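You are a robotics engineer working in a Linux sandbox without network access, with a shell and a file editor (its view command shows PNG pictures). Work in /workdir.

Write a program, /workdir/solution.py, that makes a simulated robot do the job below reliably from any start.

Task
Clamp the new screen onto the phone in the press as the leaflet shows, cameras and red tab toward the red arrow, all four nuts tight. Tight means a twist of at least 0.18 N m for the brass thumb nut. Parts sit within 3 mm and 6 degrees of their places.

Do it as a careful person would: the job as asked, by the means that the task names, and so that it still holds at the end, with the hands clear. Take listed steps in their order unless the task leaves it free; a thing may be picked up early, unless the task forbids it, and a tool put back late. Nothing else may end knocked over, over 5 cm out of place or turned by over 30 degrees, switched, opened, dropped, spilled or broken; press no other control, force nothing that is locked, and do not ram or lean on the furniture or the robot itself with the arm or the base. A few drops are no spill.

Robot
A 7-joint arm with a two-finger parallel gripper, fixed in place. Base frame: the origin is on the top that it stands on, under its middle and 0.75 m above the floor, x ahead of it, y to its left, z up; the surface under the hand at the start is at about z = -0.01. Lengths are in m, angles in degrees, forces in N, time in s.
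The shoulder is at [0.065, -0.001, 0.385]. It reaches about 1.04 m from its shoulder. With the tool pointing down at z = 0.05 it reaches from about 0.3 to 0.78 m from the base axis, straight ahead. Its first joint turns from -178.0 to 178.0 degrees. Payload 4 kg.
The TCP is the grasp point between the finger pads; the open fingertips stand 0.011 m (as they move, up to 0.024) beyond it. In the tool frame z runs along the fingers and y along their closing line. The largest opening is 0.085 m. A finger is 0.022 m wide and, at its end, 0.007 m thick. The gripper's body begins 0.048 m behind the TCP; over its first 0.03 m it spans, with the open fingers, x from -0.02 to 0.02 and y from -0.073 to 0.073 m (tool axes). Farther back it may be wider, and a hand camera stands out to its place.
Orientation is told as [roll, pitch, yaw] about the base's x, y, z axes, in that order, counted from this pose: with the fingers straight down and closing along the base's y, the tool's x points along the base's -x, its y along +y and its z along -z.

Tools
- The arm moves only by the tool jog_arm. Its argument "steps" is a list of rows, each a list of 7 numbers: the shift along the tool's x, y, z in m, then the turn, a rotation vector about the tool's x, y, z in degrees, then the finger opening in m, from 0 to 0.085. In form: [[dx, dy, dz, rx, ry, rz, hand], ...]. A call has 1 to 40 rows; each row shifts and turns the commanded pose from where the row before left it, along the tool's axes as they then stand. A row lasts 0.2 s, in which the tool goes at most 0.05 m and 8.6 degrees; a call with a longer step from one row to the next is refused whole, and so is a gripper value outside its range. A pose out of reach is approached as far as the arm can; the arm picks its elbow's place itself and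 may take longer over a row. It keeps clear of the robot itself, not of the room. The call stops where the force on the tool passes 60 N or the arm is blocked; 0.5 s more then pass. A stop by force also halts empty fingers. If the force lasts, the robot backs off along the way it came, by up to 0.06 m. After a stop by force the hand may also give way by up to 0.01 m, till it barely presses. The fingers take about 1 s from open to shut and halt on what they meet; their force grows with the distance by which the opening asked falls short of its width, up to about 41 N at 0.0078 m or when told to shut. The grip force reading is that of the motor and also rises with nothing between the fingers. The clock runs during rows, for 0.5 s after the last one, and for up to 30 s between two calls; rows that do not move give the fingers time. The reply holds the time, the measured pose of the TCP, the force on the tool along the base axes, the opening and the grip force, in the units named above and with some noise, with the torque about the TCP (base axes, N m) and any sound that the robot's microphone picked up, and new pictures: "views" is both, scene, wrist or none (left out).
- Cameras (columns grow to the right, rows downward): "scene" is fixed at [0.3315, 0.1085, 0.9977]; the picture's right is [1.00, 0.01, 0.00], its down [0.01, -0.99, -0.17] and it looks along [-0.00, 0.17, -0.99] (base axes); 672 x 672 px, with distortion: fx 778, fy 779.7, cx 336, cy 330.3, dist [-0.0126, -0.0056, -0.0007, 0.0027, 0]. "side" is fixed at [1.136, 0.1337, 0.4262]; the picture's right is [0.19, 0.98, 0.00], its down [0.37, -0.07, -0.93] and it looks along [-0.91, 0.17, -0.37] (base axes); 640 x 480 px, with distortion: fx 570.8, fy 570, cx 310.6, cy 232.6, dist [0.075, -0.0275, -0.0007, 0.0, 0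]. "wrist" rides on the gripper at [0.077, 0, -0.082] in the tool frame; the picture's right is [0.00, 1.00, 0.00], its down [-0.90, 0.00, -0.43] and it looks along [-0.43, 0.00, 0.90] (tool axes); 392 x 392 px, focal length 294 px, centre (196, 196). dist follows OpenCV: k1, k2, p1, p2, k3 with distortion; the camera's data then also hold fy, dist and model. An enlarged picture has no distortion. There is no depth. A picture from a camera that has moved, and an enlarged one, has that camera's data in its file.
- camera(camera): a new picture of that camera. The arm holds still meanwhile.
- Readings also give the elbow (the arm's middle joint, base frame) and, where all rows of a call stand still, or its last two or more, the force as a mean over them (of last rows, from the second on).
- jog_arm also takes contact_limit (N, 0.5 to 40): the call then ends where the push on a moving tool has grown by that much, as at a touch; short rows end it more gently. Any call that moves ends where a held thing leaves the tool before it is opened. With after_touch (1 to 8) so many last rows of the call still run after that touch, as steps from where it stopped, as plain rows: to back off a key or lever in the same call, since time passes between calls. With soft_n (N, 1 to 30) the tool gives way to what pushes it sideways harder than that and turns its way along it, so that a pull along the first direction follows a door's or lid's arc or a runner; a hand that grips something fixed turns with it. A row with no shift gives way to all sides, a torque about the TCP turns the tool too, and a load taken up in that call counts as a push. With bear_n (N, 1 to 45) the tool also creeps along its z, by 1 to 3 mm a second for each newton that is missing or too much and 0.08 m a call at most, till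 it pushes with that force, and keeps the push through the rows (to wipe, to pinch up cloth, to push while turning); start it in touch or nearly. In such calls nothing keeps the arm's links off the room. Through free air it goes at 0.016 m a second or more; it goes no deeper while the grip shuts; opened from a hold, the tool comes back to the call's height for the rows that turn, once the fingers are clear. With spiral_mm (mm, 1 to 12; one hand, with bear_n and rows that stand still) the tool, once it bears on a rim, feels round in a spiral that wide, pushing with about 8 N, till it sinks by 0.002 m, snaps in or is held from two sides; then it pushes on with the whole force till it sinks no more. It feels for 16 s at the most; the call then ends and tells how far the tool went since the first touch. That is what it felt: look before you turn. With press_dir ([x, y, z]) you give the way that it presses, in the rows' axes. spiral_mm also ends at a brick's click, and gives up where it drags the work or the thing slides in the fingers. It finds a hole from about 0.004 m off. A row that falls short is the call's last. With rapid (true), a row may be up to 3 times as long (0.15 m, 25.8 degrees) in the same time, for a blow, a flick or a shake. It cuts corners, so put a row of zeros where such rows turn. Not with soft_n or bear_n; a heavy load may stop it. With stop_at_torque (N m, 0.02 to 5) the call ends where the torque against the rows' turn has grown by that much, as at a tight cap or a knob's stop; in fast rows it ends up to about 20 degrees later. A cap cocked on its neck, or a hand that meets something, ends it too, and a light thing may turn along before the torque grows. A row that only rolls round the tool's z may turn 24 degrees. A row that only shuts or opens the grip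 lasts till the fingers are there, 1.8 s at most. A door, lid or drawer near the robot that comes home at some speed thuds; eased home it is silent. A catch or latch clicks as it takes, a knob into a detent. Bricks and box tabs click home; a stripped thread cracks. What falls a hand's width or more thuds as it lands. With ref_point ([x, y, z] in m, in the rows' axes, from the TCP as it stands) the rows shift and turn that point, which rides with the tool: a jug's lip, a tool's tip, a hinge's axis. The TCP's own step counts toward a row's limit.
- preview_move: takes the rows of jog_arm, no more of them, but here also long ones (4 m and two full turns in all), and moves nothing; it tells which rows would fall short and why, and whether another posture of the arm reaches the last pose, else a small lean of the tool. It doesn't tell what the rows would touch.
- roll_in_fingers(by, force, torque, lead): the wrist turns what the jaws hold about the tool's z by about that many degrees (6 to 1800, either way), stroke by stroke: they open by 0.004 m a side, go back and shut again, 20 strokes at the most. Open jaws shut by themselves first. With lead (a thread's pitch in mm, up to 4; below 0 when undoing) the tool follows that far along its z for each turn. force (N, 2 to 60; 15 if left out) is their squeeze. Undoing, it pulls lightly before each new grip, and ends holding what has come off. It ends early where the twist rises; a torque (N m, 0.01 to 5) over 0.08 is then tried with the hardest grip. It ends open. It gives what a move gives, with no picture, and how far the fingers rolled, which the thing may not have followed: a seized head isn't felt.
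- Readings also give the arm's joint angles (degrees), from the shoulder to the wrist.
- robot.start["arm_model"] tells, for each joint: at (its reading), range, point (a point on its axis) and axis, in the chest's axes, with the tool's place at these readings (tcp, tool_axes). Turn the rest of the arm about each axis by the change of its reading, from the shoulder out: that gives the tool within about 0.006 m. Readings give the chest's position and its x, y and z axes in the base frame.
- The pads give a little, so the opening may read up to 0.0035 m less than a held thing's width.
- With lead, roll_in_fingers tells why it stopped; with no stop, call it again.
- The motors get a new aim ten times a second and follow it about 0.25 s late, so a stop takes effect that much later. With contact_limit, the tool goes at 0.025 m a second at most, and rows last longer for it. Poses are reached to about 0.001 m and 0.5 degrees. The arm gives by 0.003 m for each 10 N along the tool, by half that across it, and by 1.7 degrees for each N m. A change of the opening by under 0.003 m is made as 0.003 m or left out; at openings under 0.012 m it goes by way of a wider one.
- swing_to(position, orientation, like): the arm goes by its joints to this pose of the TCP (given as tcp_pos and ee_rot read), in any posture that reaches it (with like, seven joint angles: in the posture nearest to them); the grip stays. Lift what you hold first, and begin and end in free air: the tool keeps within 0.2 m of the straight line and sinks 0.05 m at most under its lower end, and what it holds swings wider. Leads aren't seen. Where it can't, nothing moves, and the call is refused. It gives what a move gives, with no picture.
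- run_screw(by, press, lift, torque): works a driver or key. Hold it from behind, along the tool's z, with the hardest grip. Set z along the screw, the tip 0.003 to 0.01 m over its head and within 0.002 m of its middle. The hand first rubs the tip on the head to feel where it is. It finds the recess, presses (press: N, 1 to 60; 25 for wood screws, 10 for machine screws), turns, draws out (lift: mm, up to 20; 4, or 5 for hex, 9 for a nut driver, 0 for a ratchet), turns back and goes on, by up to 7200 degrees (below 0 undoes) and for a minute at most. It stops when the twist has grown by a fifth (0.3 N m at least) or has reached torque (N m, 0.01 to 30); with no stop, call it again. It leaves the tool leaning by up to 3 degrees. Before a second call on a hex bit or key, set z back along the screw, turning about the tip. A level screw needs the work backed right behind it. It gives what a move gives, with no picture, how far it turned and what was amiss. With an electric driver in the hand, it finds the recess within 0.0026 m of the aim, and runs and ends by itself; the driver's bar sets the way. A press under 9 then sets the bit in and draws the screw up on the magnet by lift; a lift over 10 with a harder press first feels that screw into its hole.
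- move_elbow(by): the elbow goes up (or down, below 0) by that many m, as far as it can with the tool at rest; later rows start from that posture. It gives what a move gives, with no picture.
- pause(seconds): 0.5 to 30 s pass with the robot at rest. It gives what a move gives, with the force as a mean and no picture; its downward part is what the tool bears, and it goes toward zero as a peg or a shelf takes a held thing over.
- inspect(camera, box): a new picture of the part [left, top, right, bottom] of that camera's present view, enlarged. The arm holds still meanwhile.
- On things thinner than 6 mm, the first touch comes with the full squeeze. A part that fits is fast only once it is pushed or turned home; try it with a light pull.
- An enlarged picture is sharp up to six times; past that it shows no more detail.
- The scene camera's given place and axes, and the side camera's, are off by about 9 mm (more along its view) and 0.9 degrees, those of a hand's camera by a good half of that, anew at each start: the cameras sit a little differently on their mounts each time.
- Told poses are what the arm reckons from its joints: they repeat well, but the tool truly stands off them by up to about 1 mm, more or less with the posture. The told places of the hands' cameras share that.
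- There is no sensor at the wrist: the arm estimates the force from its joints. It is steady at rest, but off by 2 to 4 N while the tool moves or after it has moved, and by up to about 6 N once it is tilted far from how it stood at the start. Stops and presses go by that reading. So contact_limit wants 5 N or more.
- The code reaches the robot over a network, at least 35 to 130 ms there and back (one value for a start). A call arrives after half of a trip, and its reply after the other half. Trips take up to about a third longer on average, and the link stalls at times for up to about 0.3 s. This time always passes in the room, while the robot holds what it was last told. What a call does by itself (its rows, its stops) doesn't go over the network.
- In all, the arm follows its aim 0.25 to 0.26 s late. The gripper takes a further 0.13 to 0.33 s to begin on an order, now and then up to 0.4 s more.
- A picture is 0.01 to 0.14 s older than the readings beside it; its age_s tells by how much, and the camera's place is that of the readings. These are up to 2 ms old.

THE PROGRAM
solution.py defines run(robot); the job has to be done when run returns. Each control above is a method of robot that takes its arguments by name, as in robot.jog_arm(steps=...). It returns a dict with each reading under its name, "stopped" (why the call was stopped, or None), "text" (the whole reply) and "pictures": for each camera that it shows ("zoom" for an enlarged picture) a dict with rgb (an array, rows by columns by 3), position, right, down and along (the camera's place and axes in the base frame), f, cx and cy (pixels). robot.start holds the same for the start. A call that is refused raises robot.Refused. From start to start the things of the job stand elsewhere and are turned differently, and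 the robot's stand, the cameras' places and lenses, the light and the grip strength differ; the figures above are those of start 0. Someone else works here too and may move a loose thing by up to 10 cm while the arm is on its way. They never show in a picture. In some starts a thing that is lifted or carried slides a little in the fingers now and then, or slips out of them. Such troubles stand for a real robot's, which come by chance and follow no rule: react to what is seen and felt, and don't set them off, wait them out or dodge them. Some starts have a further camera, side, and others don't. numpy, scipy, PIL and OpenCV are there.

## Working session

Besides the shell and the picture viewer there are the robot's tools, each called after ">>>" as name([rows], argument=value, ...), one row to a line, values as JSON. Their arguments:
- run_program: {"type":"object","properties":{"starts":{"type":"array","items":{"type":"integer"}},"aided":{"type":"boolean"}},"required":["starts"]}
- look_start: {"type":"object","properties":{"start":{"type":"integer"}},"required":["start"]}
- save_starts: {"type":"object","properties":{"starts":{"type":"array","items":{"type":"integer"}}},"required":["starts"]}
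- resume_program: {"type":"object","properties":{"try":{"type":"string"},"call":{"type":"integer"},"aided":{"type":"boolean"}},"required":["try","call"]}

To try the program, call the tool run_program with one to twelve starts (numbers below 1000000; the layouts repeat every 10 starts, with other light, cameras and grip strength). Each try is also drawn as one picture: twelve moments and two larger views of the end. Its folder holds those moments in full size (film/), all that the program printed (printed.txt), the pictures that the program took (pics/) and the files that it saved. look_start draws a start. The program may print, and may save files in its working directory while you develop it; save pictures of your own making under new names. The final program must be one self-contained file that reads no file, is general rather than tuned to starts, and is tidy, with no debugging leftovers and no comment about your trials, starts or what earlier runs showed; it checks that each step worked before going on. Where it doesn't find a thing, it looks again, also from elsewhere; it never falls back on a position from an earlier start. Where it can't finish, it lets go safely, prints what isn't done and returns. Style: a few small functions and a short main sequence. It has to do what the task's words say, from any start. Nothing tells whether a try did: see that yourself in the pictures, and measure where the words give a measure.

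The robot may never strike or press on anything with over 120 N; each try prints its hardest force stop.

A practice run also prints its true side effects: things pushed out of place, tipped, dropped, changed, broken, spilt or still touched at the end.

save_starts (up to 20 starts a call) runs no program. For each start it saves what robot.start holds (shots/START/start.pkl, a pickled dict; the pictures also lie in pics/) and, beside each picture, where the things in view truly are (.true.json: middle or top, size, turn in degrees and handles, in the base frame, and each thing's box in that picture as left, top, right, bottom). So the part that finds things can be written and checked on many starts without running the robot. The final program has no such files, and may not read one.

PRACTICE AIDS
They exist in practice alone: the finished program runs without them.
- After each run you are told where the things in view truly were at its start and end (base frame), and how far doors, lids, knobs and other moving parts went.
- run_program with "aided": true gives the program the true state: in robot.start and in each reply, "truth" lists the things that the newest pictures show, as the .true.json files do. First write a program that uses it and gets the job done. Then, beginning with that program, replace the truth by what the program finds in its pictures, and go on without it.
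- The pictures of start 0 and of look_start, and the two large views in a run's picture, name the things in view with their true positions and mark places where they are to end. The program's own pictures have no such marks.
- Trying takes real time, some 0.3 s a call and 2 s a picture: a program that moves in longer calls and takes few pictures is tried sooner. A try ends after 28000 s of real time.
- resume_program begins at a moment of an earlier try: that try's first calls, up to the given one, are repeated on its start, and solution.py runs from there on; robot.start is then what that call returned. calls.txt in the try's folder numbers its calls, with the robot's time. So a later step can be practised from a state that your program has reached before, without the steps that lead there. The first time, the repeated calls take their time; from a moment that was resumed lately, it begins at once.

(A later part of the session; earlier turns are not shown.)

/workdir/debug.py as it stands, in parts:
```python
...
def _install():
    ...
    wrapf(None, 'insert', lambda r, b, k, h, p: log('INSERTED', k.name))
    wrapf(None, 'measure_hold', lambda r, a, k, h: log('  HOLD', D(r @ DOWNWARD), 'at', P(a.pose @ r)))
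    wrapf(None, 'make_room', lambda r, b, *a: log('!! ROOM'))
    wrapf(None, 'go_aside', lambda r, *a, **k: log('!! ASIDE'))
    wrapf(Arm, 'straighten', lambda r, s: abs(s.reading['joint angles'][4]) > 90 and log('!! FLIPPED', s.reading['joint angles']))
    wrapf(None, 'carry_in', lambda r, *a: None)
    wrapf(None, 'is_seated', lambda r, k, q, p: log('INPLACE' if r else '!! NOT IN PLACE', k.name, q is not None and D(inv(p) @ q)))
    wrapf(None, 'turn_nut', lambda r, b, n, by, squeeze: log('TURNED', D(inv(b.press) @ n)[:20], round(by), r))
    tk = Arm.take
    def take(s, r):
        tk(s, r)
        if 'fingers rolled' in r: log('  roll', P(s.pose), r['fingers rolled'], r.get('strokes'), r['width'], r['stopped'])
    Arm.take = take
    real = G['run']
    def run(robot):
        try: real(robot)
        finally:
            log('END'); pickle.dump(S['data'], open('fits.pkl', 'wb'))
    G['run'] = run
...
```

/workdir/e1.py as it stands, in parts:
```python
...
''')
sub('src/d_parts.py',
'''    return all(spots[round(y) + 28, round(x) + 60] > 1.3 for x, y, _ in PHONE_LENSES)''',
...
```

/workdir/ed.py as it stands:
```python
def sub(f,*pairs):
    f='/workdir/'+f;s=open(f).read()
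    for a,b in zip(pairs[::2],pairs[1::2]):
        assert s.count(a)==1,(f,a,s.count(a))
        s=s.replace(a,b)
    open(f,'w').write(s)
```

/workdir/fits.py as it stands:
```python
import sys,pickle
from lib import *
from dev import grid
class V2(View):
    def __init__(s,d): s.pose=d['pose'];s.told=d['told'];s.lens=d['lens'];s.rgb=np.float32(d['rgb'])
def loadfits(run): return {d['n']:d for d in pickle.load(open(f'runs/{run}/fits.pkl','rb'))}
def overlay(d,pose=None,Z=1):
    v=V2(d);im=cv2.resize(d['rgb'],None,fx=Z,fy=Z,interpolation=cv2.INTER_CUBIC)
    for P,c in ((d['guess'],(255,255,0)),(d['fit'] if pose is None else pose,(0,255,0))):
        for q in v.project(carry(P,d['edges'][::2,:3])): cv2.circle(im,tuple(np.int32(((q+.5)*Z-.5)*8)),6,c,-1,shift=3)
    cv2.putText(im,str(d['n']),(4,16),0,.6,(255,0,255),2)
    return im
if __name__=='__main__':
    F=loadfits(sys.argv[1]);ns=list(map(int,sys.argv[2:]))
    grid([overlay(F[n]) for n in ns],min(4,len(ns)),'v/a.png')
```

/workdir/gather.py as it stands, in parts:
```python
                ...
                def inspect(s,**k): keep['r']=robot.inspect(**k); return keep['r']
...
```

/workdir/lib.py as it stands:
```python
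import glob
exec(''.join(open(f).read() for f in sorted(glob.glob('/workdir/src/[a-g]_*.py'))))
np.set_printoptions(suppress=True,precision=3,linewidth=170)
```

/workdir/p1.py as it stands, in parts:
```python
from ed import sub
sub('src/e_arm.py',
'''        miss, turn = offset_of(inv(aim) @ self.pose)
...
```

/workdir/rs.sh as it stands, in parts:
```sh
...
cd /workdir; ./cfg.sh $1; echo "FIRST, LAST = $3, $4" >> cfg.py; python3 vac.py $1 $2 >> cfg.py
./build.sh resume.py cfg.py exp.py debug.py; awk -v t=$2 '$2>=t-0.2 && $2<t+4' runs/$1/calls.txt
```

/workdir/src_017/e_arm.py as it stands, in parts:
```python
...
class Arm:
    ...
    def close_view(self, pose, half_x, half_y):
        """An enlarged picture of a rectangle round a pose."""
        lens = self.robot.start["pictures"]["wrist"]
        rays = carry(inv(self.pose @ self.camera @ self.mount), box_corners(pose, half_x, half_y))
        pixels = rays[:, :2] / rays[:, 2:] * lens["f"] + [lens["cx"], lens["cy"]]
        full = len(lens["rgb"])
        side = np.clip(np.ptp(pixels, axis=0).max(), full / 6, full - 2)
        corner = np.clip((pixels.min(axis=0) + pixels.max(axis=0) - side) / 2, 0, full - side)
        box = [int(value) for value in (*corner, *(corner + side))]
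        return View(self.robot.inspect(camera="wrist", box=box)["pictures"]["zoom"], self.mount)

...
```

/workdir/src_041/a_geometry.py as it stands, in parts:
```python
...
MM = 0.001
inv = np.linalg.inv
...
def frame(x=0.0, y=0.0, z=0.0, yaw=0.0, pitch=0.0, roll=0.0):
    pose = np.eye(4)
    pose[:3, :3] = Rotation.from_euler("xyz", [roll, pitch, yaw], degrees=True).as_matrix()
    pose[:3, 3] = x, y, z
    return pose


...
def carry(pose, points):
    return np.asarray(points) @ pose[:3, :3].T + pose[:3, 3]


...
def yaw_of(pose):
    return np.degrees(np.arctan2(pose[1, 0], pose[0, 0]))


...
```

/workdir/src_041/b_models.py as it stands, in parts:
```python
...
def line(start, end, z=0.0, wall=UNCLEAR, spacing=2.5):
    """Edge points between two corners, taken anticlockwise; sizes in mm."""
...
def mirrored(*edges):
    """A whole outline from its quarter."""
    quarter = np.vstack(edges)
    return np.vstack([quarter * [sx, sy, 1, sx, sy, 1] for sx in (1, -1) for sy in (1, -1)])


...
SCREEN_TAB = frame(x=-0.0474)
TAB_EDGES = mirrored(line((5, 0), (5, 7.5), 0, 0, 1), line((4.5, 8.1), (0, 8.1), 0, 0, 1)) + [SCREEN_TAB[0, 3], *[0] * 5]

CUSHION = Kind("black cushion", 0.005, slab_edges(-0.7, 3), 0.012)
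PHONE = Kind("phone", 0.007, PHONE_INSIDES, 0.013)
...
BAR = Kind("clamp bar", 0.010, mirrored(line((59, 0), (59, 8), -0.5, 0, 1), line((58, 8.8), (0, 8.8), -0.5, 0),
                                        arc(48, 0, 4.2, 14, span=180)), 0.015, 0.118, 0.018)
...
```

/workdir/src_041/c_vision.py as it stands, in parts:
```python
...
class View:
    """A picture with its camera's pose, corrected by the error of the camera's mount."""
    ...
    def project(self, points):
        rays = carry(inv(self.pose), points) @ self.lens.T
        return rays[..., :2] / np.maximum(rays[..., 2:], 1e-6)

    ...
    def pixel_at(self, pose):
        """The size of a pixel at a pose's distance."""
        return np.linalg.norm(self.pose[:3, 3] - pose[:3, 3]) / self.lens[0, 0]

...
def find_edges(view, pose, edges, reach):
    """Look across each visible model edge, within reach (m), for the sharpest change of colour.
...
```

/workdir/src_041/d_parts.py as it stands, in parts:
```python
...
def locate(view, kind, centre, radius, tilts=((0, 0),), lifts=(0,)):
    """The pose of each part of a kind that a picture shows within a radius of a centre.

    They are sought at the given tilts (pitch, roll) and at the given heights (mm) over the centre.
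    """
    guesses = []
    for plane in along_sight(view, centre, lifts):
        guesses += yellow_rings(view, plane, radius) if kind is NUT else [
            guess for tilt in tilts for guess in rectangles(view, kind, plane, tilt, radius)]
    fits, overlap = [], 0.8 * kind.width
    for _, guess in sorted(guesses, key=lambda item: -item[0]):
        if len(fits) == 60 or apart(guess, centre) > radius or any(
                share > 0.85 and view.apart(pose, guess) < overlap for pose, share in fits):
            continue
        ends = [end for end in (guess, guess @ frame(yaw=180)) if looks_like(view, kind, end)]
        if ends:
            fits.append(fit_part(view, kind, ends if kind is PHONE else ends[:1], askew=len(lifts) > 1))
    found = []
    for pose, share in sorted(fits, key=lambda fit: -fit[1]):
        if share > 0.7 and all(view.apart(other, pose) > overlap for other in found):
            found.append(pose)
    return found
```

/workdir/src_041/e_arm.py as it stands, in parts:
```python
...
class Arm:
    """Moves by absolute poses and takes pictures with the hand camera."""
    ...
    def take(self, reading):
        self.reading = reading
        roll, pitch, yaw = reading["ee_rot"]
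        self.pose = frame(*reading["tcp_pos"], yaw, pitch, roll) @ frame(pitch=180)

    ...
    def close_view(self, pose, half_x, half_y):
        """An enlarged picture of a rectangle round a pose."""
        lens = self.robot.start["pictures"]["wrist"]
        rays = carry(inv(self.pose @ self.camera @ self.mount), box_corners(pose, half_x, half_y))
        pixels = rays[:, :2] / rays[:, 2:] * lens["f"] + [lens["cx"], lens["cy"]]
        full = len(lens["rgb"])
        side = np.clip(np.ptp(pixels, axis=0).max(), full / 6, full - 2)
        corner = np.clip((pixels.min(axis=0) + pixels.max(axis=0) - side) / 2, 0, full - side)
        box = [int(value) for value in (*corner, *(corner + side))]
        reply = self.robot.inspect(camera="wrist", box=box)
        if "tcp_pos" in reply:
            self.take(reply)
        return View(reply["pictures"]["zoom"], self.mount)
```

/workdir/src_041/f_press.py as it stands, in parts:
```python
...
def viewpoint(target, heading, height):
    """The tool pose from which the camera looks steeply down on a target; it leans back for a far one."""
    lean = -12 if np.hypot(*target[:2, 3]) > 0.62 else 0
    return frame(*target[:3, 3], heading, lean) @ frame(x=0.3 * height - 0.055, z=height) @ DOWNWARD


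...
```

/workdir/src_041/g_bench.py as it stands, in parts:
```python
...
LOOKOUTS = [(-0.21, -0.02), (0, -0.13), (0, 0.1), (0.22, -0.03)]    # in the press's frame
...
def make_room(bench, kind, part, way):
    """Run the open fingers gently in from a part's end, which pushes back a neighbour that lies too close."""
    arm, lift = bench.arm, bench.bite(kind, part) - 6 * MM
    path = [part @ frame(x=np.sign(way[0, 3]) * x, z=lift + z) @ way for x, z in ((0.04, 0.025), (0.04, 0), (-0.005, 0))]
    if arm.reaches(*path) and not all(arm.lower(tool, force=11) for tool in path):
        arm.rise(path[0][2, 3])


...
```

```bash
cd /workdir && cat > t47.py <<'E'
from fits import *
import glob,re,collections
from multiprocessing import Pool
def good(v,pose,edges):
    pixel=v.pixel_at(pose)/MM
    pts,nrm,found,con=find_edges(v,pose,edges,.8*MM)
    miss=np.sum((v.project(carry(pose,pts))-found)*nrm,axis=1)*pixel
    return pts,miss,(np.abs(miss)<max(.45,.6*pixel))&(con>8),con
ims=[];T=collections.defaultdict(list)
for run in sorted(r[5:] for r in glob.glob('runs/041_*')+['runs/029_start38','runs/029_start36']):
    for n,d in loadfits(run).items():
        if len(d['edges'])!=len(BAR.edges) or d['give'][0]!=5 or d['give'][2]!=.5: continue
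        v=V2(d);pts,miss,ok,con=good(v,d['fit'],BAR.edges)
        if ok.mean()<.65: continue
        cls=np.where(np.abs(pts[:,0])>.0585,'end',np.where(np.abs(pts[:,1])>.008,'side','hole'))
        view='wide' if d['lens'][0,0]<300 else 'far' if d['tool'][2,3]>.25 else 'near'
        for c in('end','side','hole'): T[view,c].append((ok[cls==c].mean(),np.median(miss[cls==c]),np.percentile(miss[cls==c],10),np.percentile(miss[cls==c],90)))
        if view=='far' and ok.mean()<.85 and len(ims)<3:
            im=cv2.resize(d['rgb'],None,fx=2,fy=2,interpolation=cv2.INTER_CUBIC)
            for q,o in zip(v.project(carry(d['fit'],pts)),ok): cv2.circle(im,tuple(np.int32(((q+.5)*2-.5)*8)),8,(0,255,0) if o else (0,0,255),-1,shift=3)
            ims.append(im[:,250:530])
for k in sorted(T): print(k,len(T[k]),np.mean(T[k],0),np.min(T[k],0)[0])
cv2.imwrite('v/a.png',np.hstack(ims)[...,::-1])
E
python3 t47.py
```

```text
('far', 'end') 29 [ 0.959 -0.106 -0.242  0.035] 0.75
('far', 'hole') 29 [ 0.797 -0.196 -0.501  0.115] 0.5892857142857143
('far', 'side') 29 [ 1.    -0.031 -0.129  0.047] 1.0
('near', 'end') 54 [ 0.927 -0.061 -0.16   0.114] 0.40625
('near', 'hole') 54 [ 0.67  -0.195 -0.589  0.324] 0.4107142857142857
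('near', 'side') 54 [ 0.972  0.057 -0.147  0.278] 0.782608695652174
('wide', 'end') 90 [ 0.967 -0.1   -0.408  0.081] 0.5625
('wide', 'hole') 90 [ 0.413 -0.83  -1.156 -0.46 ] 0.03571428571428571
('wide', 'side') 90 [ 0.997  0.074 -0.122  0.252] 0.9130434782608695Traceback (most recent call last):
  File "/workdir/t47.py", line 23, in <module>
    cv2.imwrite('v/a.png',np.hstack(ims)[...,::-1])
                          ~~~~~~~~~^^^^^
    return _nx.concatenate(arrs, 1, dtype=dtype, casting=casting)
           ~~~~~~~~~~~~~~~^^^^^^^^^^^^^^^^^^^^^^^^^^^^^^^^^^^^^^^
ValueError: need at least one array to concatenate
```

View /workdir/v/a.png

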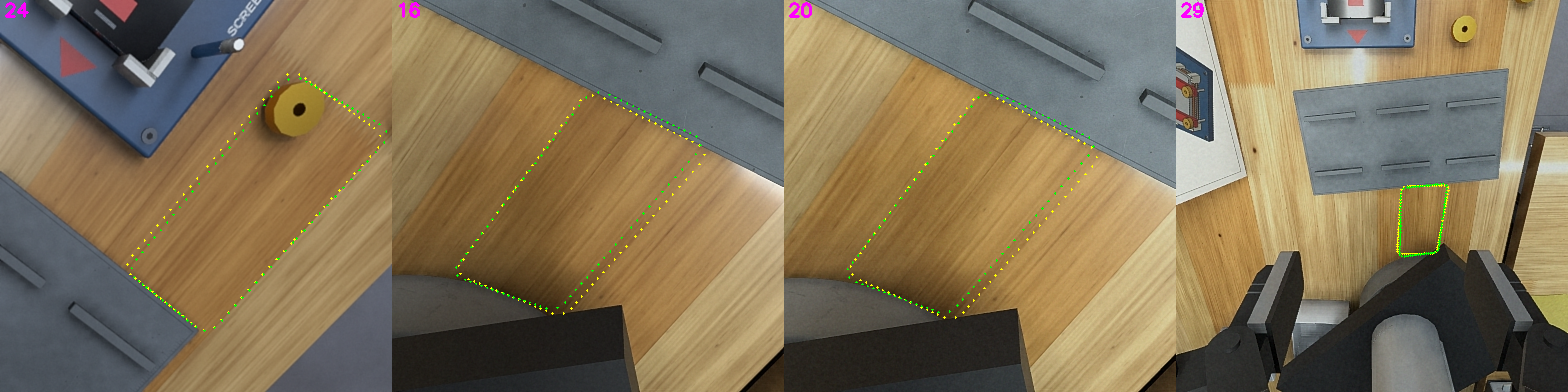

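```bash
cd /workdir && python3 - <<'E'
from ed import sub
sub('src/d_parts.py','if share > 0.7 and all(','if share > 0.62 and all(')
sub('debug.py',"    tk = Arm.take\n","    tk = Arm.take\n    cv = Arm.close_view\n")
E
sed -i '/cv = Arm.close_view/d' debug.py
cat > k.py <<'E'


def run(robot):
    print(sorted(robot.inspect(camera='wrist', box=[10, 10, 200, 200])))
    print(sorted(robot.camera(camera='wrist')))
E
./build.sh k.py; awk 'length>120{print FILENAME": "FNR": "length}' src/*.py
```

```text
1084 solution.py
src/b_models.py: 56: 121
src/g_bench.py: 173: 121
```

>>> resume_program(try="041_start58", call=462)

```text
start 58: the program ran to its end; ended at 1775 s after 2 calls; force stops 0; side effects: none; picture: runs/044_start58/film.png
truly, at the start (base frame, m): black rubber cushion middle [0.277, -0.107, 0.013], turned -48.0 degrees; screenless phone middle [0.209, -0.169, 0.014], turned -48.0 degrees; new screen middle [0.144, -0.228, 0.012], turned -48.0 degrees; orange silicone pad middle [0.465, -0.519, 0.013], turned -41.0 degrees; pressure plate middle [0.523, -0.453, 0.015], turned -41.0 degrees; red clamp bar middle [0.576, -0.393, 0.015], turned -41.0 degrees; red clamp bar middle [0.611, -0.352, 0.015], turned -41.0 degrees; brass thumb nut middle [0.281, -0.308, 0.008], turned -128.0 degrees; brass thumb nut middle [0.423, -0.121, 0.008], turned 112.0 degrees; brass thumb nut middle [0.485, -0.202, 0.008], turned 64.0 degrees; brass thumb nut middle [0.34, -0.383, 0.008], turned -3.0 degrees; screen press leaflet middle [0.578, -0.062, 0.133], turned -46.0 degrees; grey press parts mat middle [0.533, -0.441, 0.005], turned -41.0 degrees
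truly, at the end (base frame, m): black rubber cushion middle [0.421, -0.279, 0.018], turned -45.0 degrees; screenless phone middle [0.421, -0.279, 0.024], turned -45.0 degrees; new screen middle [0.421, -0.28, 0.028], turned -45.0 degrees; orange silicone pad middle [0.421, -0.279, 0.033], turned -45.0 degrees; pressure plate middle [0.421, -0.279, 0.041], turned -45.0 degrees; red clamp bar middle [0.447, -0.307, 0.051], turned -135.0 degrees; red clamp bar middle [0.395, -0.253, 0.051], turned 45.0 degrees; brass thumb nut middle [0.36, -0.286, 0.064], turned 42.0 degrees; brass thumb nut middle [0.428, -0.218, 0.064], turned -27.0 degrees; brass thumb nut middle [0.482, -0.272, 0.064], turned -55.0 degrees; brass thumb nut middle [0.414, -0.34, 0.064], turned 178.0 degrees; grey press parts mat middle [0.533, -0.441, 0.005], turned -41.0 degrees; screen press leaflet middle [0.578, -0.062, 0.133], turned -46.0 degrees; grey phone mat middle [0.211, -0.167, 0.005], turned -48.0 degrees; return label middle [0.767, -0.506, 0.053], turned -45.0 degrees; wall charger middle [0.699, -0.569, 0.011], turned -45.0 degrees
['2.06 times; it has an f, cx and cy of its own', 'pictures', 'stopped', 'text']
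['pictures', 'stopped', 'taken', 'text']
```

```bash
cd /workdir && python3 - <<'E'
from ed import sub
sub('src/e_arm.py','''        reply = self.robot.inspect(camera="wrist", box=box)
        if "tcp_pos" in reply:
            self.take(reply)
        return View(reply["pictures"]["zoom"], self.mount)''','''        return View(self.robot.inspect(camera="wrist", box=box)["pictures"]["zoom"], self.mount)''')
sub('src/b_models.py','''TAB_EDGES = mirrored(line((5, 0), (5, 7.5), 0, 0, 1), line((4.5, 8.1), (0, 8.1), 0, 0, 1)) + [SCREEN_TAB[0, 3], *[0] * 5]
''','''TAB_EDGES = mirrored(line((5, 0), (5, 7.5), 0, 0, 1), line((4.5, 8.1), (0, 8.1), 0, 0, 1))
TAB_EDGES[:, 0] += SCREEN_TAB[0, 3]
''')
sub('src/g_bench.py','''    path = [part @ frame(x=np.sign(way[0, 3]) * x, z=lift + z) @ way for x, z in ((0.04, 0.025), (0.04, 0), (-0.005, 0))]
''','''    path = [part @ frame(x=np.sign(way[0, 3]) * out, z=lift + up) @ way
            for out, up in ((0.04, 0.025), (0.04, 0), (-0.005, 0))]
''')
E
python3 - <<'E'
import re,glob,collections,numpy as np
lay=collections.defaultdict(list)
for r in sorted(glob.glob('/workdir/runs/0*_start*')):
    try: log=open(r+'/log.txt').read()
    except: continue
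    if 'PRESS' not in log or 'DROP' in log: continue
    s=int(r.split('start')[1])
    lay[s%10].append((r[-12:],[(m[0],float(m[1]),float(m[2]),float(m[3])) for m in re.findall(r'PICKED (.*?) \((.*?),(.*?),(.*?) ',log)],re.findall(r'carry_in (.*(?:left the tool|slipped|not where))',log),log))
n=0
for k,runs in sorted(lay.items()):
    for name,P,ev,log in runs:
        n+=1
        odd=[p for p in P if not any(q[0]==p[0] and np.hypot(q[1]-p[1],q[2]-p[2])<12 for nm,Q,_,_ in runs if nm.split('start')[1]!=name.split('start')[1] for q in Q)]
        if odd or ev: print(name,odd,[e[-28:] for e in ev])
print(n)
E
```

```text
/017_start10 [('new screen', 128.9, 233.2, 1.9), ('thumb nut', 269.5, 254.9, 5.9)] ['the held thing left the tool', 'the thumb nut is not where']
/029_start30 [('clamp bar', 382.6, 352.1, 54.6), ('thumb nut', 317.0, 239.2, 6.0)] []
/041_start50 [('thumb nut', 259.0, 162.7, 6.6)] ['the thumb nut is not where']
s/010_start1 [] ['the held thing left the tool']
s/015_start1 [] ['e black cushion is not where', 'the new screen is not where', 'the new screen is not where', 'the new screen is not where', 'the new screen is not where', 'the new screen is not where', 'the new screen is not where']
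s/016_start1 [('clamp bar', 446.1, -305.6, 57.1), ('clamp bar', 560.8, -393.2, 13.4), ('clamp bar', 446.3, -307.5, 64.4)] ['the phone is not where']
/029_start31 [('thumb nut', 505.8, -201.5, 15.9)] ['the thumb nut is not where']
/041_start51 [('pressure plate', 517.4, -397.7, 23.3), ('thumb nut', 317.2, -395.7, 16.1)] ['the held thing left the tool', 'the held thing left the tool']
/017_start12 [('new screen', 159.3, 209.0, 2.4)] []
/029_start32 [('thumb nut', 477.5, 217.9, 5.8)] ['the thumb nut is not where']
/017_start14 [('phone', 345.0, 351.8, 27.4), ('phone', 349.1, 351.0, 30.2)] ['e black cushion is not where', 'the phone is not where', 'the phone is not where', 'the held thing left the tool']
/019_start14 [] [' pressure plate is not where', ' pressure plate is not where', ' pressure plate is not where', ' pressure plate is not where', ' pressure plate is not where', ' pressure plate is not where']
/021_start14 [] ['the thumb nut is not where', 'the thumb nut is not where', 'the thumb nut is not where', 'the thumb nut is not where', 'the thumb nut is not where', 'the thumb nut is not where', 'the thumb nut is not where', 'the thumb nut is not where', 'the thumb nut is not where', 'the thumb nut is not where']
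/017_start15 [] ['the phone is not where']
/025_start25 [] ['the held thing left the tool']
/017_start16 [('phone', 346.6, 350.3, 28.1)] []
/025_start26 [('thumb nut', 339.6, 213.5, 7.1)] ['the thumb nut is not where']
/017_start17 [('new screen', 96.2, 263.8, 2.3), ('new screen', 96.2, 264.5, 2.3), ('new screen', 122.1, 345.6, 2.7), ('thumb nut', 225.4, 233.1, 6.0)] ['the held thing left the tool', 'the thumb nut is not where']
/025_start27 [] ['the thumb nut is not where']
/017_start18 [] ['the phone is not where', 'the phone is not where', 'the phone is not where']
/021_start18 [('thumb nut', 271.2, -406.7, 17.4)] ['the thumb nut is not where']
/029_start38 [('clamp bar', 497.6, -360.5, 12.3)] ['the held thing left the tool', 'the held thing left the tool', 'the clamp bar is not where']
/021_start19 [('clamp bar', 446.8, -305.9, 58.0), ('thumb nut', 249.4, -357.5, 15.6)] ['the thumb nut is not where']
/025_start29 [] ['the new screen is not where']
48
```

```bash
cd /workdir && cat > t48.py <<'E'
from lib import *
N={0:[(.263,.461),(.419,.463),(.359,.181),(.318,.24)],1:[(.33,-.382),(.262,-.35),(.462,-.156),(.544,-.241)],2:[(.172,.506),(.304,.225),(.436,.253),(.356,.205)],
3:[(.286,-.311),(.534,-.218),(.354,-.374),(.267,-.382)],4:[(.391,.193),(.383,.474),(.222,.475),(.285,.174)],5:[(.414,-.107),(.313,-.364),(.364,-.423),(.234,-.363)],
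6:[(.301,.151),(.411,.457),(.326,.222),(.419,.199)],7:[(.406,.22),(.288,.233),(.412,.15),(.349,.148)],8:[(.281,-.308),(.423,-.121),(.485,-.202),(.34,-.383)],9:[(.473,-.184),(.305,-.314),(.354,-.34),(.33,-.411)]}
LEAF={0:(.327,.619,2),1:(.607,-.099,-41),2:(.433,.589,0),3:(.578,-.066,-43),4:(.386,.62,-2),5:(.623,-.11,-45),6:(.332,.615,-2),7:(.347,.619,-1),8:(.578,-.062,-46),9:(.642,-.131,-47)}
M={0:[(.132,.324,-1),(.563,.301,9)],1:[(.26,-.16,-39),(.547,-.457,-40)],2:[(.159,.3,1),(.566,.311,9)],3:[(.243,-.179,-40),(.549,-.423,-48)],4:[(.161,.299,2),(.566,.316,-17)],5:[(.245,-.183,-43),(.542,-.422,-38)],6:[(.133,.342,9),(.552,.332,8)],7:[(.123,.35,-19),(.542,.308,-5)],8:[(.211,-.167,-48),(.533,-.441,-41)],9:[(.271,-.144,-32),(.529,-.449,-60)]}
cam=np.eye(4);cam[:3]=np.column_stack([[0,1,0],[-.9,0,-.43],[-.43,0,.9],[.077,0,-.082]])
def inside(p,x,y,yaw,hx,hy): q=carry(inv(frame(x,y,0,yaw)),p);return (abs(q[:,0])<hx)&(abs(q[:,1])<hy)
rng=np.random.default_rng(0)
def run(LO,R):
  tot=np.zeros(4);allq=[]
  for k in N:
    press=frame(.345,.35,.006) if k in(0,2,4,6,7) else frame(.421,-.279,.016,-45)
    for n in N[k]:
        a=rng.uniform(0,6.283,600);d=rng.uniform(.05,.1,600);p=np.c_[n[0]+d*np.cos(a),n[1]+d*np.sin(a),np.full(600,press[2,3])]
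        q=carry(inv(press),p)
        ok=~inside(q,0,0,0,.11,.085)&~inside(p,*LEAF[k],.22,.125)&(q[:,1]>-.215)
        for m,hy in zip(M[k],(.16,.18)): ok&=~inside(p,*m,.09,hy)
        p,q=p[ok],q[ok];seen=np.zeros(len(p),bool)
        for turn in(0,35,-35):
          for s in LO:
            spot=press@frame(*s);r=carry(inv(viewpoint(spot,yaw_of(spot)+turn,.29)@cam),p);px=r[:,:2]/r[:,2:]*294+196
            seen|=(np.hypot(*(p[:,:2]-spot[:2,3]).T)<R)&(px>15).all(1)&(px[:,0]<377)&(px[:,1]<260+120*(abs(px[:,0]-196)<40))
        v=np.array([1,(~seen).mean(),(q[:,1]>.18).mean(),(np.hypot(p[:,0]-.06,p[:,1])<.245).mean()]);tot+=v;allq.append(q)
        if R==.2 and len(LO)==4 and v[1:].max()>.03: print(k,n,v[1:])
  print(LO,R,'unseen, beyond leaflet line, too near',tot[1:]/tot[0]);return np.vstack(allq)
q=run(LOOKOUTS,.2);print(q.min(0),q.max(0))
run(LOOKOUTS,.25);run(LOOKOUTS+[(-.2,.16)],.2);run([(-0.21, -0.02), (0, -0.13), (-0.1, 0.13),(0.1,0.1), (0.22, -0.03)],.2)
E
python3 t48.py
```

```text
2 (0.172, 0.506) [0.53  0.615 0.   ]
4 (0.222, 0.475) [0.052 0.046 0.   ]
4 (0.285, 0.174) [0.    0.    0.034]
6 (0.301, 0.151) [0.    0.    0.172]
7 (0.288, 0.233) [0.    0.    0.051]
[(-0.21, -0.02), (0, -0.13), (0, 0.1), (0.22, -0.03)] 0.2 unseen, beyond leaflet line, too near [0.015 0.017 0.007]
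[-0.272 -0.215  0.   ] [0.172 0.256 0.   ]
[(-0.21, -0.02), (0, -0.13), (0, 0.1), (0.22, -0.03)] 0.25 unseen, beyond leaflet line, too near [0.001 0.015 0.006]
[(-0.21, -0.02), (0, -0.13), (0, 0.1), (0.22, -0.03), (-0.2, 0.16)] 0.2 unseen, beyond leaflet line, too near [0.    0.016 0.007]
[(-0.21, -0.02), (0, -0.13), (-0.1, 0.13), (0.1, 0.1), (0.22, -0.03)] 0.2 unseen, beyond leaflet line, too near [0.    0.015 0.006]
```

```bash
cd /workdir && cat build.sh && wc -l src/*.py && cat src/a_geometry.py src/b_models.py src/c_vision.py
```

```text
#!/bin/sh
cd /workdir; cat src/[a-z]_*.py "$@" > solution.py; python3 -m py_compile solution.py && wc -l solution.py
   78 src/a_geometry.py
   79 src/b_models.py
  145 src/c_vision.py
  104 src/d_parts.py
  144 src/e_arm.py
   86 src/f_press.py
  442 src/g_bench.py
 1078 total
"""Clamp a new screen onto a phone in the screen press.

Poses are 4 x 4 matrices in the base frame. A thing's frame has its origin in the middle of
its top face, z up and x along its length; the press's x points away from its red arrow.
"""
import contextlib
import itertools
import re
from dataclasses import dataclass

import cv2
import numpy as np
from scipy.ndimage import shift
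from scipy.optimize import least_squares
from scipy.spatial.transform import Rotation

MM = 0.001
inv = np.linalg.inv


class Trouble(Exception):
    """A step could not be done."""


class Lost(Trouble):
    """A part is nowhere to be seen."""


# ---------------------------------------------------------------- poses

def frame(x=0.0, y=0.0, z=0.0, yaw=0.0, pitch=0.0, roll=0.0):
    pose = np.eye(4)
    pose[:3, :3] = Rotation.from_euler("xyz", [roll, pitch, yaw], degrees=True).as_matrix()
    pose[:3, 3] = x, y, z
    return pose


DOWNWARD = frame(roll=180)      # the tool over a thing, with the hand camera on its +x side


def carry(pose, points):
    return np.asarray(points) @ pose[:3, :3].T + pose[:3, 3]


def wrap(angle):
    return (angle + 180) % 360 - 180


def yaw_of(pose):
    return np.degrees(np.arctan2(pose[1, 0], pose[0, 0]))


def tilt_of(pose):
    return np.degrees(np.arccos(min(1.0, abs(pose[2, 2]))))


def apart(a, b):
    """Level distance between two poses."""
    return np.hypot(*(a[:2, 3] - b[:2, 3]))


def at_height(pose, z):
    moved = pose.copy()
    moved[2, 3] = z
    return moved


def raised(pose, by):
    return at_height(pose, pose[2, 3] + by)


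def levelled(pose):
    return frame(*pose[:3, 3], yaw_of(pose))


def offset_of(pose):
    """A pose's shift and its turn as a rotation vector in degrees."""
    return pose[:3, 3], Rotation.from_matrix(pose[:3, :3]).as_rotvec(degrees=True)


# ---------------------------------------------------------------- shapes of the things
# An outline is a table of edge points: x, y, z, the outward normal, and the height of the wall
# below. A wall that faces the camera is seen by its foot, or left out if its height is UNCLEAR.

UNCLEAR = np.nan


def line(start, end, z=0.0, wall=UNCLEAR, spacing=2.5):
    """Edge points between two corners, taken anticlockwise; sizes in mm."""
    start, end = np.array(start, float), np.array(end, float)
    length = np.hypot(*(end - start))
    dx, dy = (end - start) / length
    count = max(2, round(length / spacing))
    return np.array([[*(start + (end - start) * (k + 0.5) / count) * MM, z * MM, dy, -dx, wall * MM]
                     for k in range(count)])


def arc(x, y, radius, count, z=0.0, wall=0.0, span=360):
    angles = np.radians((np.arange(count) + 0.5) * span / count)
    return np.array([[(x + radius * c) * MM, (y + radius * s) * MM, z * MM, c, s, wall * MM]
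                     for c, s in zip(np.cos(angles), np.sin(angles))])


def mirrored(*edges):
    """A whole outline from its quarter."""
    quarter = np.vstack(edges)
    return np.vstack([quarter * [sx, sy, 1, sx, sy, 1] for sx in (1, -1) for sy in (1, -1)])


def slab_edges(z, wall):
    return mirrored(line((62, 0), (62, 22), z, wall, 1.5), arc(55, 22, 7, 4, z, wall, span=90),
                    line((55, 29), (0, 29), z, wall))


@dataclass(frozen=True, eq=False)
class Kind:
    name: str
    thickness: float
    edges: np.ndarray
    bite: float                 # how far below its top the fingertips take it
    length: float = 0.124
    width: float = 0.058
    rest: float = 0.010         # how high over the table it is laid out


# The phone's shiny rim gives no sure edge, so it is known by its label, battery, chip and camera lenses.
PHONE_LENSES = [(-38.4, 1.7, 4.4), (-31.4, 13.9, 4.4), (-44.9, 16.0, 3.3)]      # x, y, radius in mm
PHONE_INSIDES = np.vstack([
    line((0, 14), (0, 2), 0, 0, 1.5), line((1, 1.5), (30, 1.5), 0, 0), line((30, 14.6), (1, 14.6), 0, 0),
    line((30, 23.3), (-19, 23.3), -1.1, 0), line((12, -22), (31, -22), -1.1, 0),
    line((52.9, -21), (52.9, -9), -2.5, 0, 1), *(arc(*lens, 14, -0.4) for lens in PHONE_LENSES)])

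SCREEN_TAB = frame(x=-0.0474)
TAB_EDGES = mirrored(line((5, 0), (5, 7.5), 0, 0, 1), line((4.5, 8.1), (0, 8.1), 0, 0, 1))
TAB_EDGES[:, 0] += SCREEN_TAB[0, 3]

CUSHION = Kind("black cushion", 0.005, slab_edges(-0.7, 3), 0.012)
PHONE = Kind("phone", 0.007, PHONE_INSIDES, 0.013)
SCREEN = Kind("new screen", 0.003, np.vstack([slab_edges(-0.3, 0.5), TAB_EDGES]), 0.010)
PAD = Kind("orange pad", 0.006, slab_edges(-0.7, 0), 0.012)
PLATE = Kind("pressure plate", 0.010, slab_edges(-1, 0), 0.0115)
BAR = Kind("clamp bar", 0.010, mirrored(line((59, 0), (59, 8), -0.5, 0, 1), line((58, 8.8), (0, 8.8), -0.5, 0),
                                        arc(48, 0, 4.2, 14, span=180)), 0.015, 0.118, 0.018)
NUT = Kind("thumb nut", 0.016, np.vstack([arc(0, 0, 12.7, 40), arc(0, 0, 12.7, 24, wall=11), arc(0, 0, 3.2, 16)]),
           0.014, 0.025, 0.025, 0.0)

PRESS_EDGES = np.vstack([
    mirrored(line((89.7, 0), (89.7, 58), -1.7, spacing=5), line((84, 63.7), (0, 63.7), -1.7, spacing=5),
             line((67.5, 17), (67.5, 33), 25.9), line((66, 34.5), (50, 34.5), 25.9),
             arc(81, 55, 4, 8, 2.3, UNCLEAR)),
    line((-71.9, -10), (-71.9, 10), wall=0), line((-73, 11.3), (-85, 1), wall=0),
    line((-85, -1), (-73, -11.3), wall=0)])
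BED_HEIGHT = 0.016                      # over the table; the heights below are over the bed
GUIDE_TOP, THREAD_START, STUD_TOP = 0.026, 0.0465, 0.053
STUD_X, STUD_Y = 0.038, 0.048
STUD_POINTS = np.vstack([arc(sx * 38, sy * 48, 3, 6, z)[:, :3] for sx in (1, -1) for sy in (1, -1) for z in (35, 53)])
PITCH = 1.0                             # mm


# ---------------------------------------------------------------- pictures

class View:
    """A picture with its camera's pose, corrected by the error of the camera's mount."""

    def __init__(self, picture, mount=np.eye(4)):
        self.told = np.eye(4)
        self.told[:3] = np.column_stack([picture[k] for k in ("right", "down", "along", "position")])
        self.pose = self.told @ mount
        self.lens = np.array([[picture["f"], 0, picture["cx"]],
                              [0, picture.get("fy", picture["f"]), picture["cy"]], [0, 0, 1.0]])
        self.rgb = np.asarray(picture["rgb"], np.float32)
        if picture.get("dist") is not None:
            self.rgb = cv2.undistort(self.rgb, self.lens, np.asarray(picture["dist"], float))

    def project(self, points):
        rays = carry(inv(self.pose), points) @ self.lens.T
        return rays[..., :2] / np.maximum(rays[..., 2:], 1e-6)

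    def sample(self, pixels):
        """Colours at a 2-D array of pixels; NaN outside the picture."""
        return cv2.remap(self.rgb, pixels.astype(np.float32), None, cv2.INTER_LINEAR,
                         borderValue=(np.nan,) * 3)

    def plan(self, pose, half_x, half_y, step):
        """The plane of a pose as seen from straight above, and the places of its cells."""
        x, y = np.meshgrid(np.arange(-half_x, half_x + step / 2, step),
                           np.arange(-half_y, half_y + step / 2, step))
        places = carry(pose, np.dstack([x, y, np.zeros_like(x)]))
        return self.sample(self.project(places)), places

    def pixel_at(self, pose):
        """The size of a pixel at a pose's distance."""
        return np.linalg.norm(self.pose[:3, 3] - pose[:3, 3]) / self.lens[0, 0]

    def apart(self, a, b):
        """Distance between two poses across the line of sight."""
        return np.linalg.norm(self.project(a[:3, 3]) - self.project(b[:3, 3])) * self.pixel_at(a)


def is_red(rgb, ratio=1.5):
    red, green, blue = np.moveaxis(rgb, -1, 0)
    return (red > ratio * np.maximum(green, blue) + 10) & (blue + 5 > 0.6 * green)


def spot_press(view, height):
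    """Rough pose of the press: a blue plate of the right size with a red arrow at one end."""
    step = 2 * MM
    rgb, places = view.plan(frame(*view.pose[:2, 3], height), 0.75, 0.75, step)
    blueness = (rgb[..., 2] - rgb[..., 0]) / (rgb[..., 2] + rgb[..., 0] + 10)
    best, best_error = None, 0.3
    for threshold in (0.08, 0.15, 0.22):
        blue = cv2.morphologyEx(np.uint8(blueness > threshold), cv2.MORPH_OPEN, np.ones((2, 2)))
        for contour in cv2.findContours(blue, cv2.RETR_EXTERNAL, cv2.CHAIN_APPROX_SIMPLE)[0]:
            middle, sides, angle = cv2.minAreaRect(contour)
            length, width = max(sides) * step, min(sides) * step
            if not 0.14 < length < 0.22 or cv2.contourArea(contour) < 0.75 * sides[0] * sides[1]:
                continue
            scale = length / 0.180
            error = abs(scale - 1) + 2 * abs(width / scale / 0.128 - 1)
            centre = places[0, 0] + step * np.array([*middle, 0])
            centre = view.pose[:3, 3] + (centre - view.pose[:3, 3]) / scale
            for end in (0, 180):
                pose = frame(*centre, angle + end + 90 * (sides[0] < sides[1]))
                arrow = view.plan(pose @ frame(x=-0.077), 0.012, 0.014, MM)[0]
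                if error < best_error and is_red(arrow, 1.9).mean() > 0.04:
                    best, best_error = pose, error
    return best


def find_edges(view, pose, edges, reach):
    """Look across each visible model edge, within reach (m), for the sharpest change of colour.

    Returns the model points, the picture's normals there, the pixels found and their contrast.
    """
    facing = np.sum((carry(inv(pose), view.pose[:3, 3])[:2] - edges[:, :2]) * edges[:, 3:5], axis=1) > 0
    model = edges[:, :3] - np.outer(np.where(facing, edges[:, 5], 0), [0, 0, 1])
    clear = np.isfinite(model[:, 2])
    model, outward = model[clear], edges[clear, 3:5] @ pose[:3, :2].T
    points = carry(pose, model)
    pixels = view.project(points)
    along = view.project(points + MM * np.cross(pose[:3, 2], outward)) - pixels
    normals = along[:, ::-1] * [1, -1] / np.linalg.norm(along, axis=1, keepdims=True)
    span = max(3.0, reach / view.pixel_at(pose))
    offsets = np.arange(-span - 1, span + 1.25, 0.5)
    across = pixels[:, None] + offsets[:, None] * normals[:, None]
    profile = np.mean([view.sample(across + k * along[:, None]) for k in (-0.6, 0, 0.6)], axis=0)
    contrast = np.linalg.norm(profile[:, 3:] - profile[:, :-3], axis=2)
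    offsets = (offsets[3:] + offsets[:-3]) / 2
    use = np.isfinite(contrast).all(axis=1)
    contrast = contrast[use]
    peak = 1 + np.argmax((contrast * np.exp(-(offsets / span) ** 2))[:, 1:-1], axis=1)
    before, top, after = (contrast[np.arange(len(peak)), peak + k] for k in (-1, 0, 1))
    offset = offsets[peak] + 0.5 * np.clip((after - before) / (4 * top - 2 * before - 2 * after + 1e-6), -1, 1)
    return model[use], normals[use], pixels[use] + offset[:, None] * normals[use], top


def nudged(pose, change):
    """A pose shifted (mm) and turned (degrees: yaw, pitch, roll) in its own frame."""
    return pose @ frame(*np.multiply(change[:3], MM), *change[3:])


def fit_outline(view, pose, edges, give, reaches=(4, 3, 2, 1.2, 0.8)):
    """Fit an outline to a picture; give says how far each of nudged's six values may stray.

    Returns the pose and the share of the visible outline that lies on an edge in the picture.
    """
    change, share, pixel = np.zeros(6), 0.0, view.pixel_at(pose) / MM
    for reach in reaches:
        points, normals, found, contrast = find_edges(view, nudged(pose, change), edges, reach * MM)
        if len(points) < len(edges) / 4:
            return pose, 0.0
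        weight = np.minimum(contrast / 20, 1)

        def misses(change):
            seen = view.project(carry(nudged(pose, change), points))
            return np.sum((seen - found) * normals, axis=1) * pixel

        def residuals(change):
            off = misses(change) / (reach / 3)
            return np.r_[weight * off / (1 + off ** 2) ** 0.4, change / give]

        change = least_squares(residuals, change, max_nfev=20).x
        share = np.mean((np.abs(misses(change)) < max(0.45, 0.6 * pixel)) & (contrast > 8))
    return nudged(pose, change), share


def best_fit(view, guesses, edges, give):
    """The best of the fits from several guesses, the likeliest first: a later one has to be clearly better."""
    best, best_share = guesses[0], 0.0
    for guess in guesses:
        pose, share = fit_outline(view, guess, edges, give)
        if share > best_share + 0.02:
            best, best_share = pose, share
        if best_share > 0.95:
            break
    return best, best_share


def along_sight(view, pose, lifts):
    """The pose moved along the camera's line of sight, so that it rises by each lift (mm)."""
    sight = view.pose[:3, 3] - pose[:3, 3]
    return [frame(*sight / sight[2] * lift * MM) @ pose for lift in lifts]
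```

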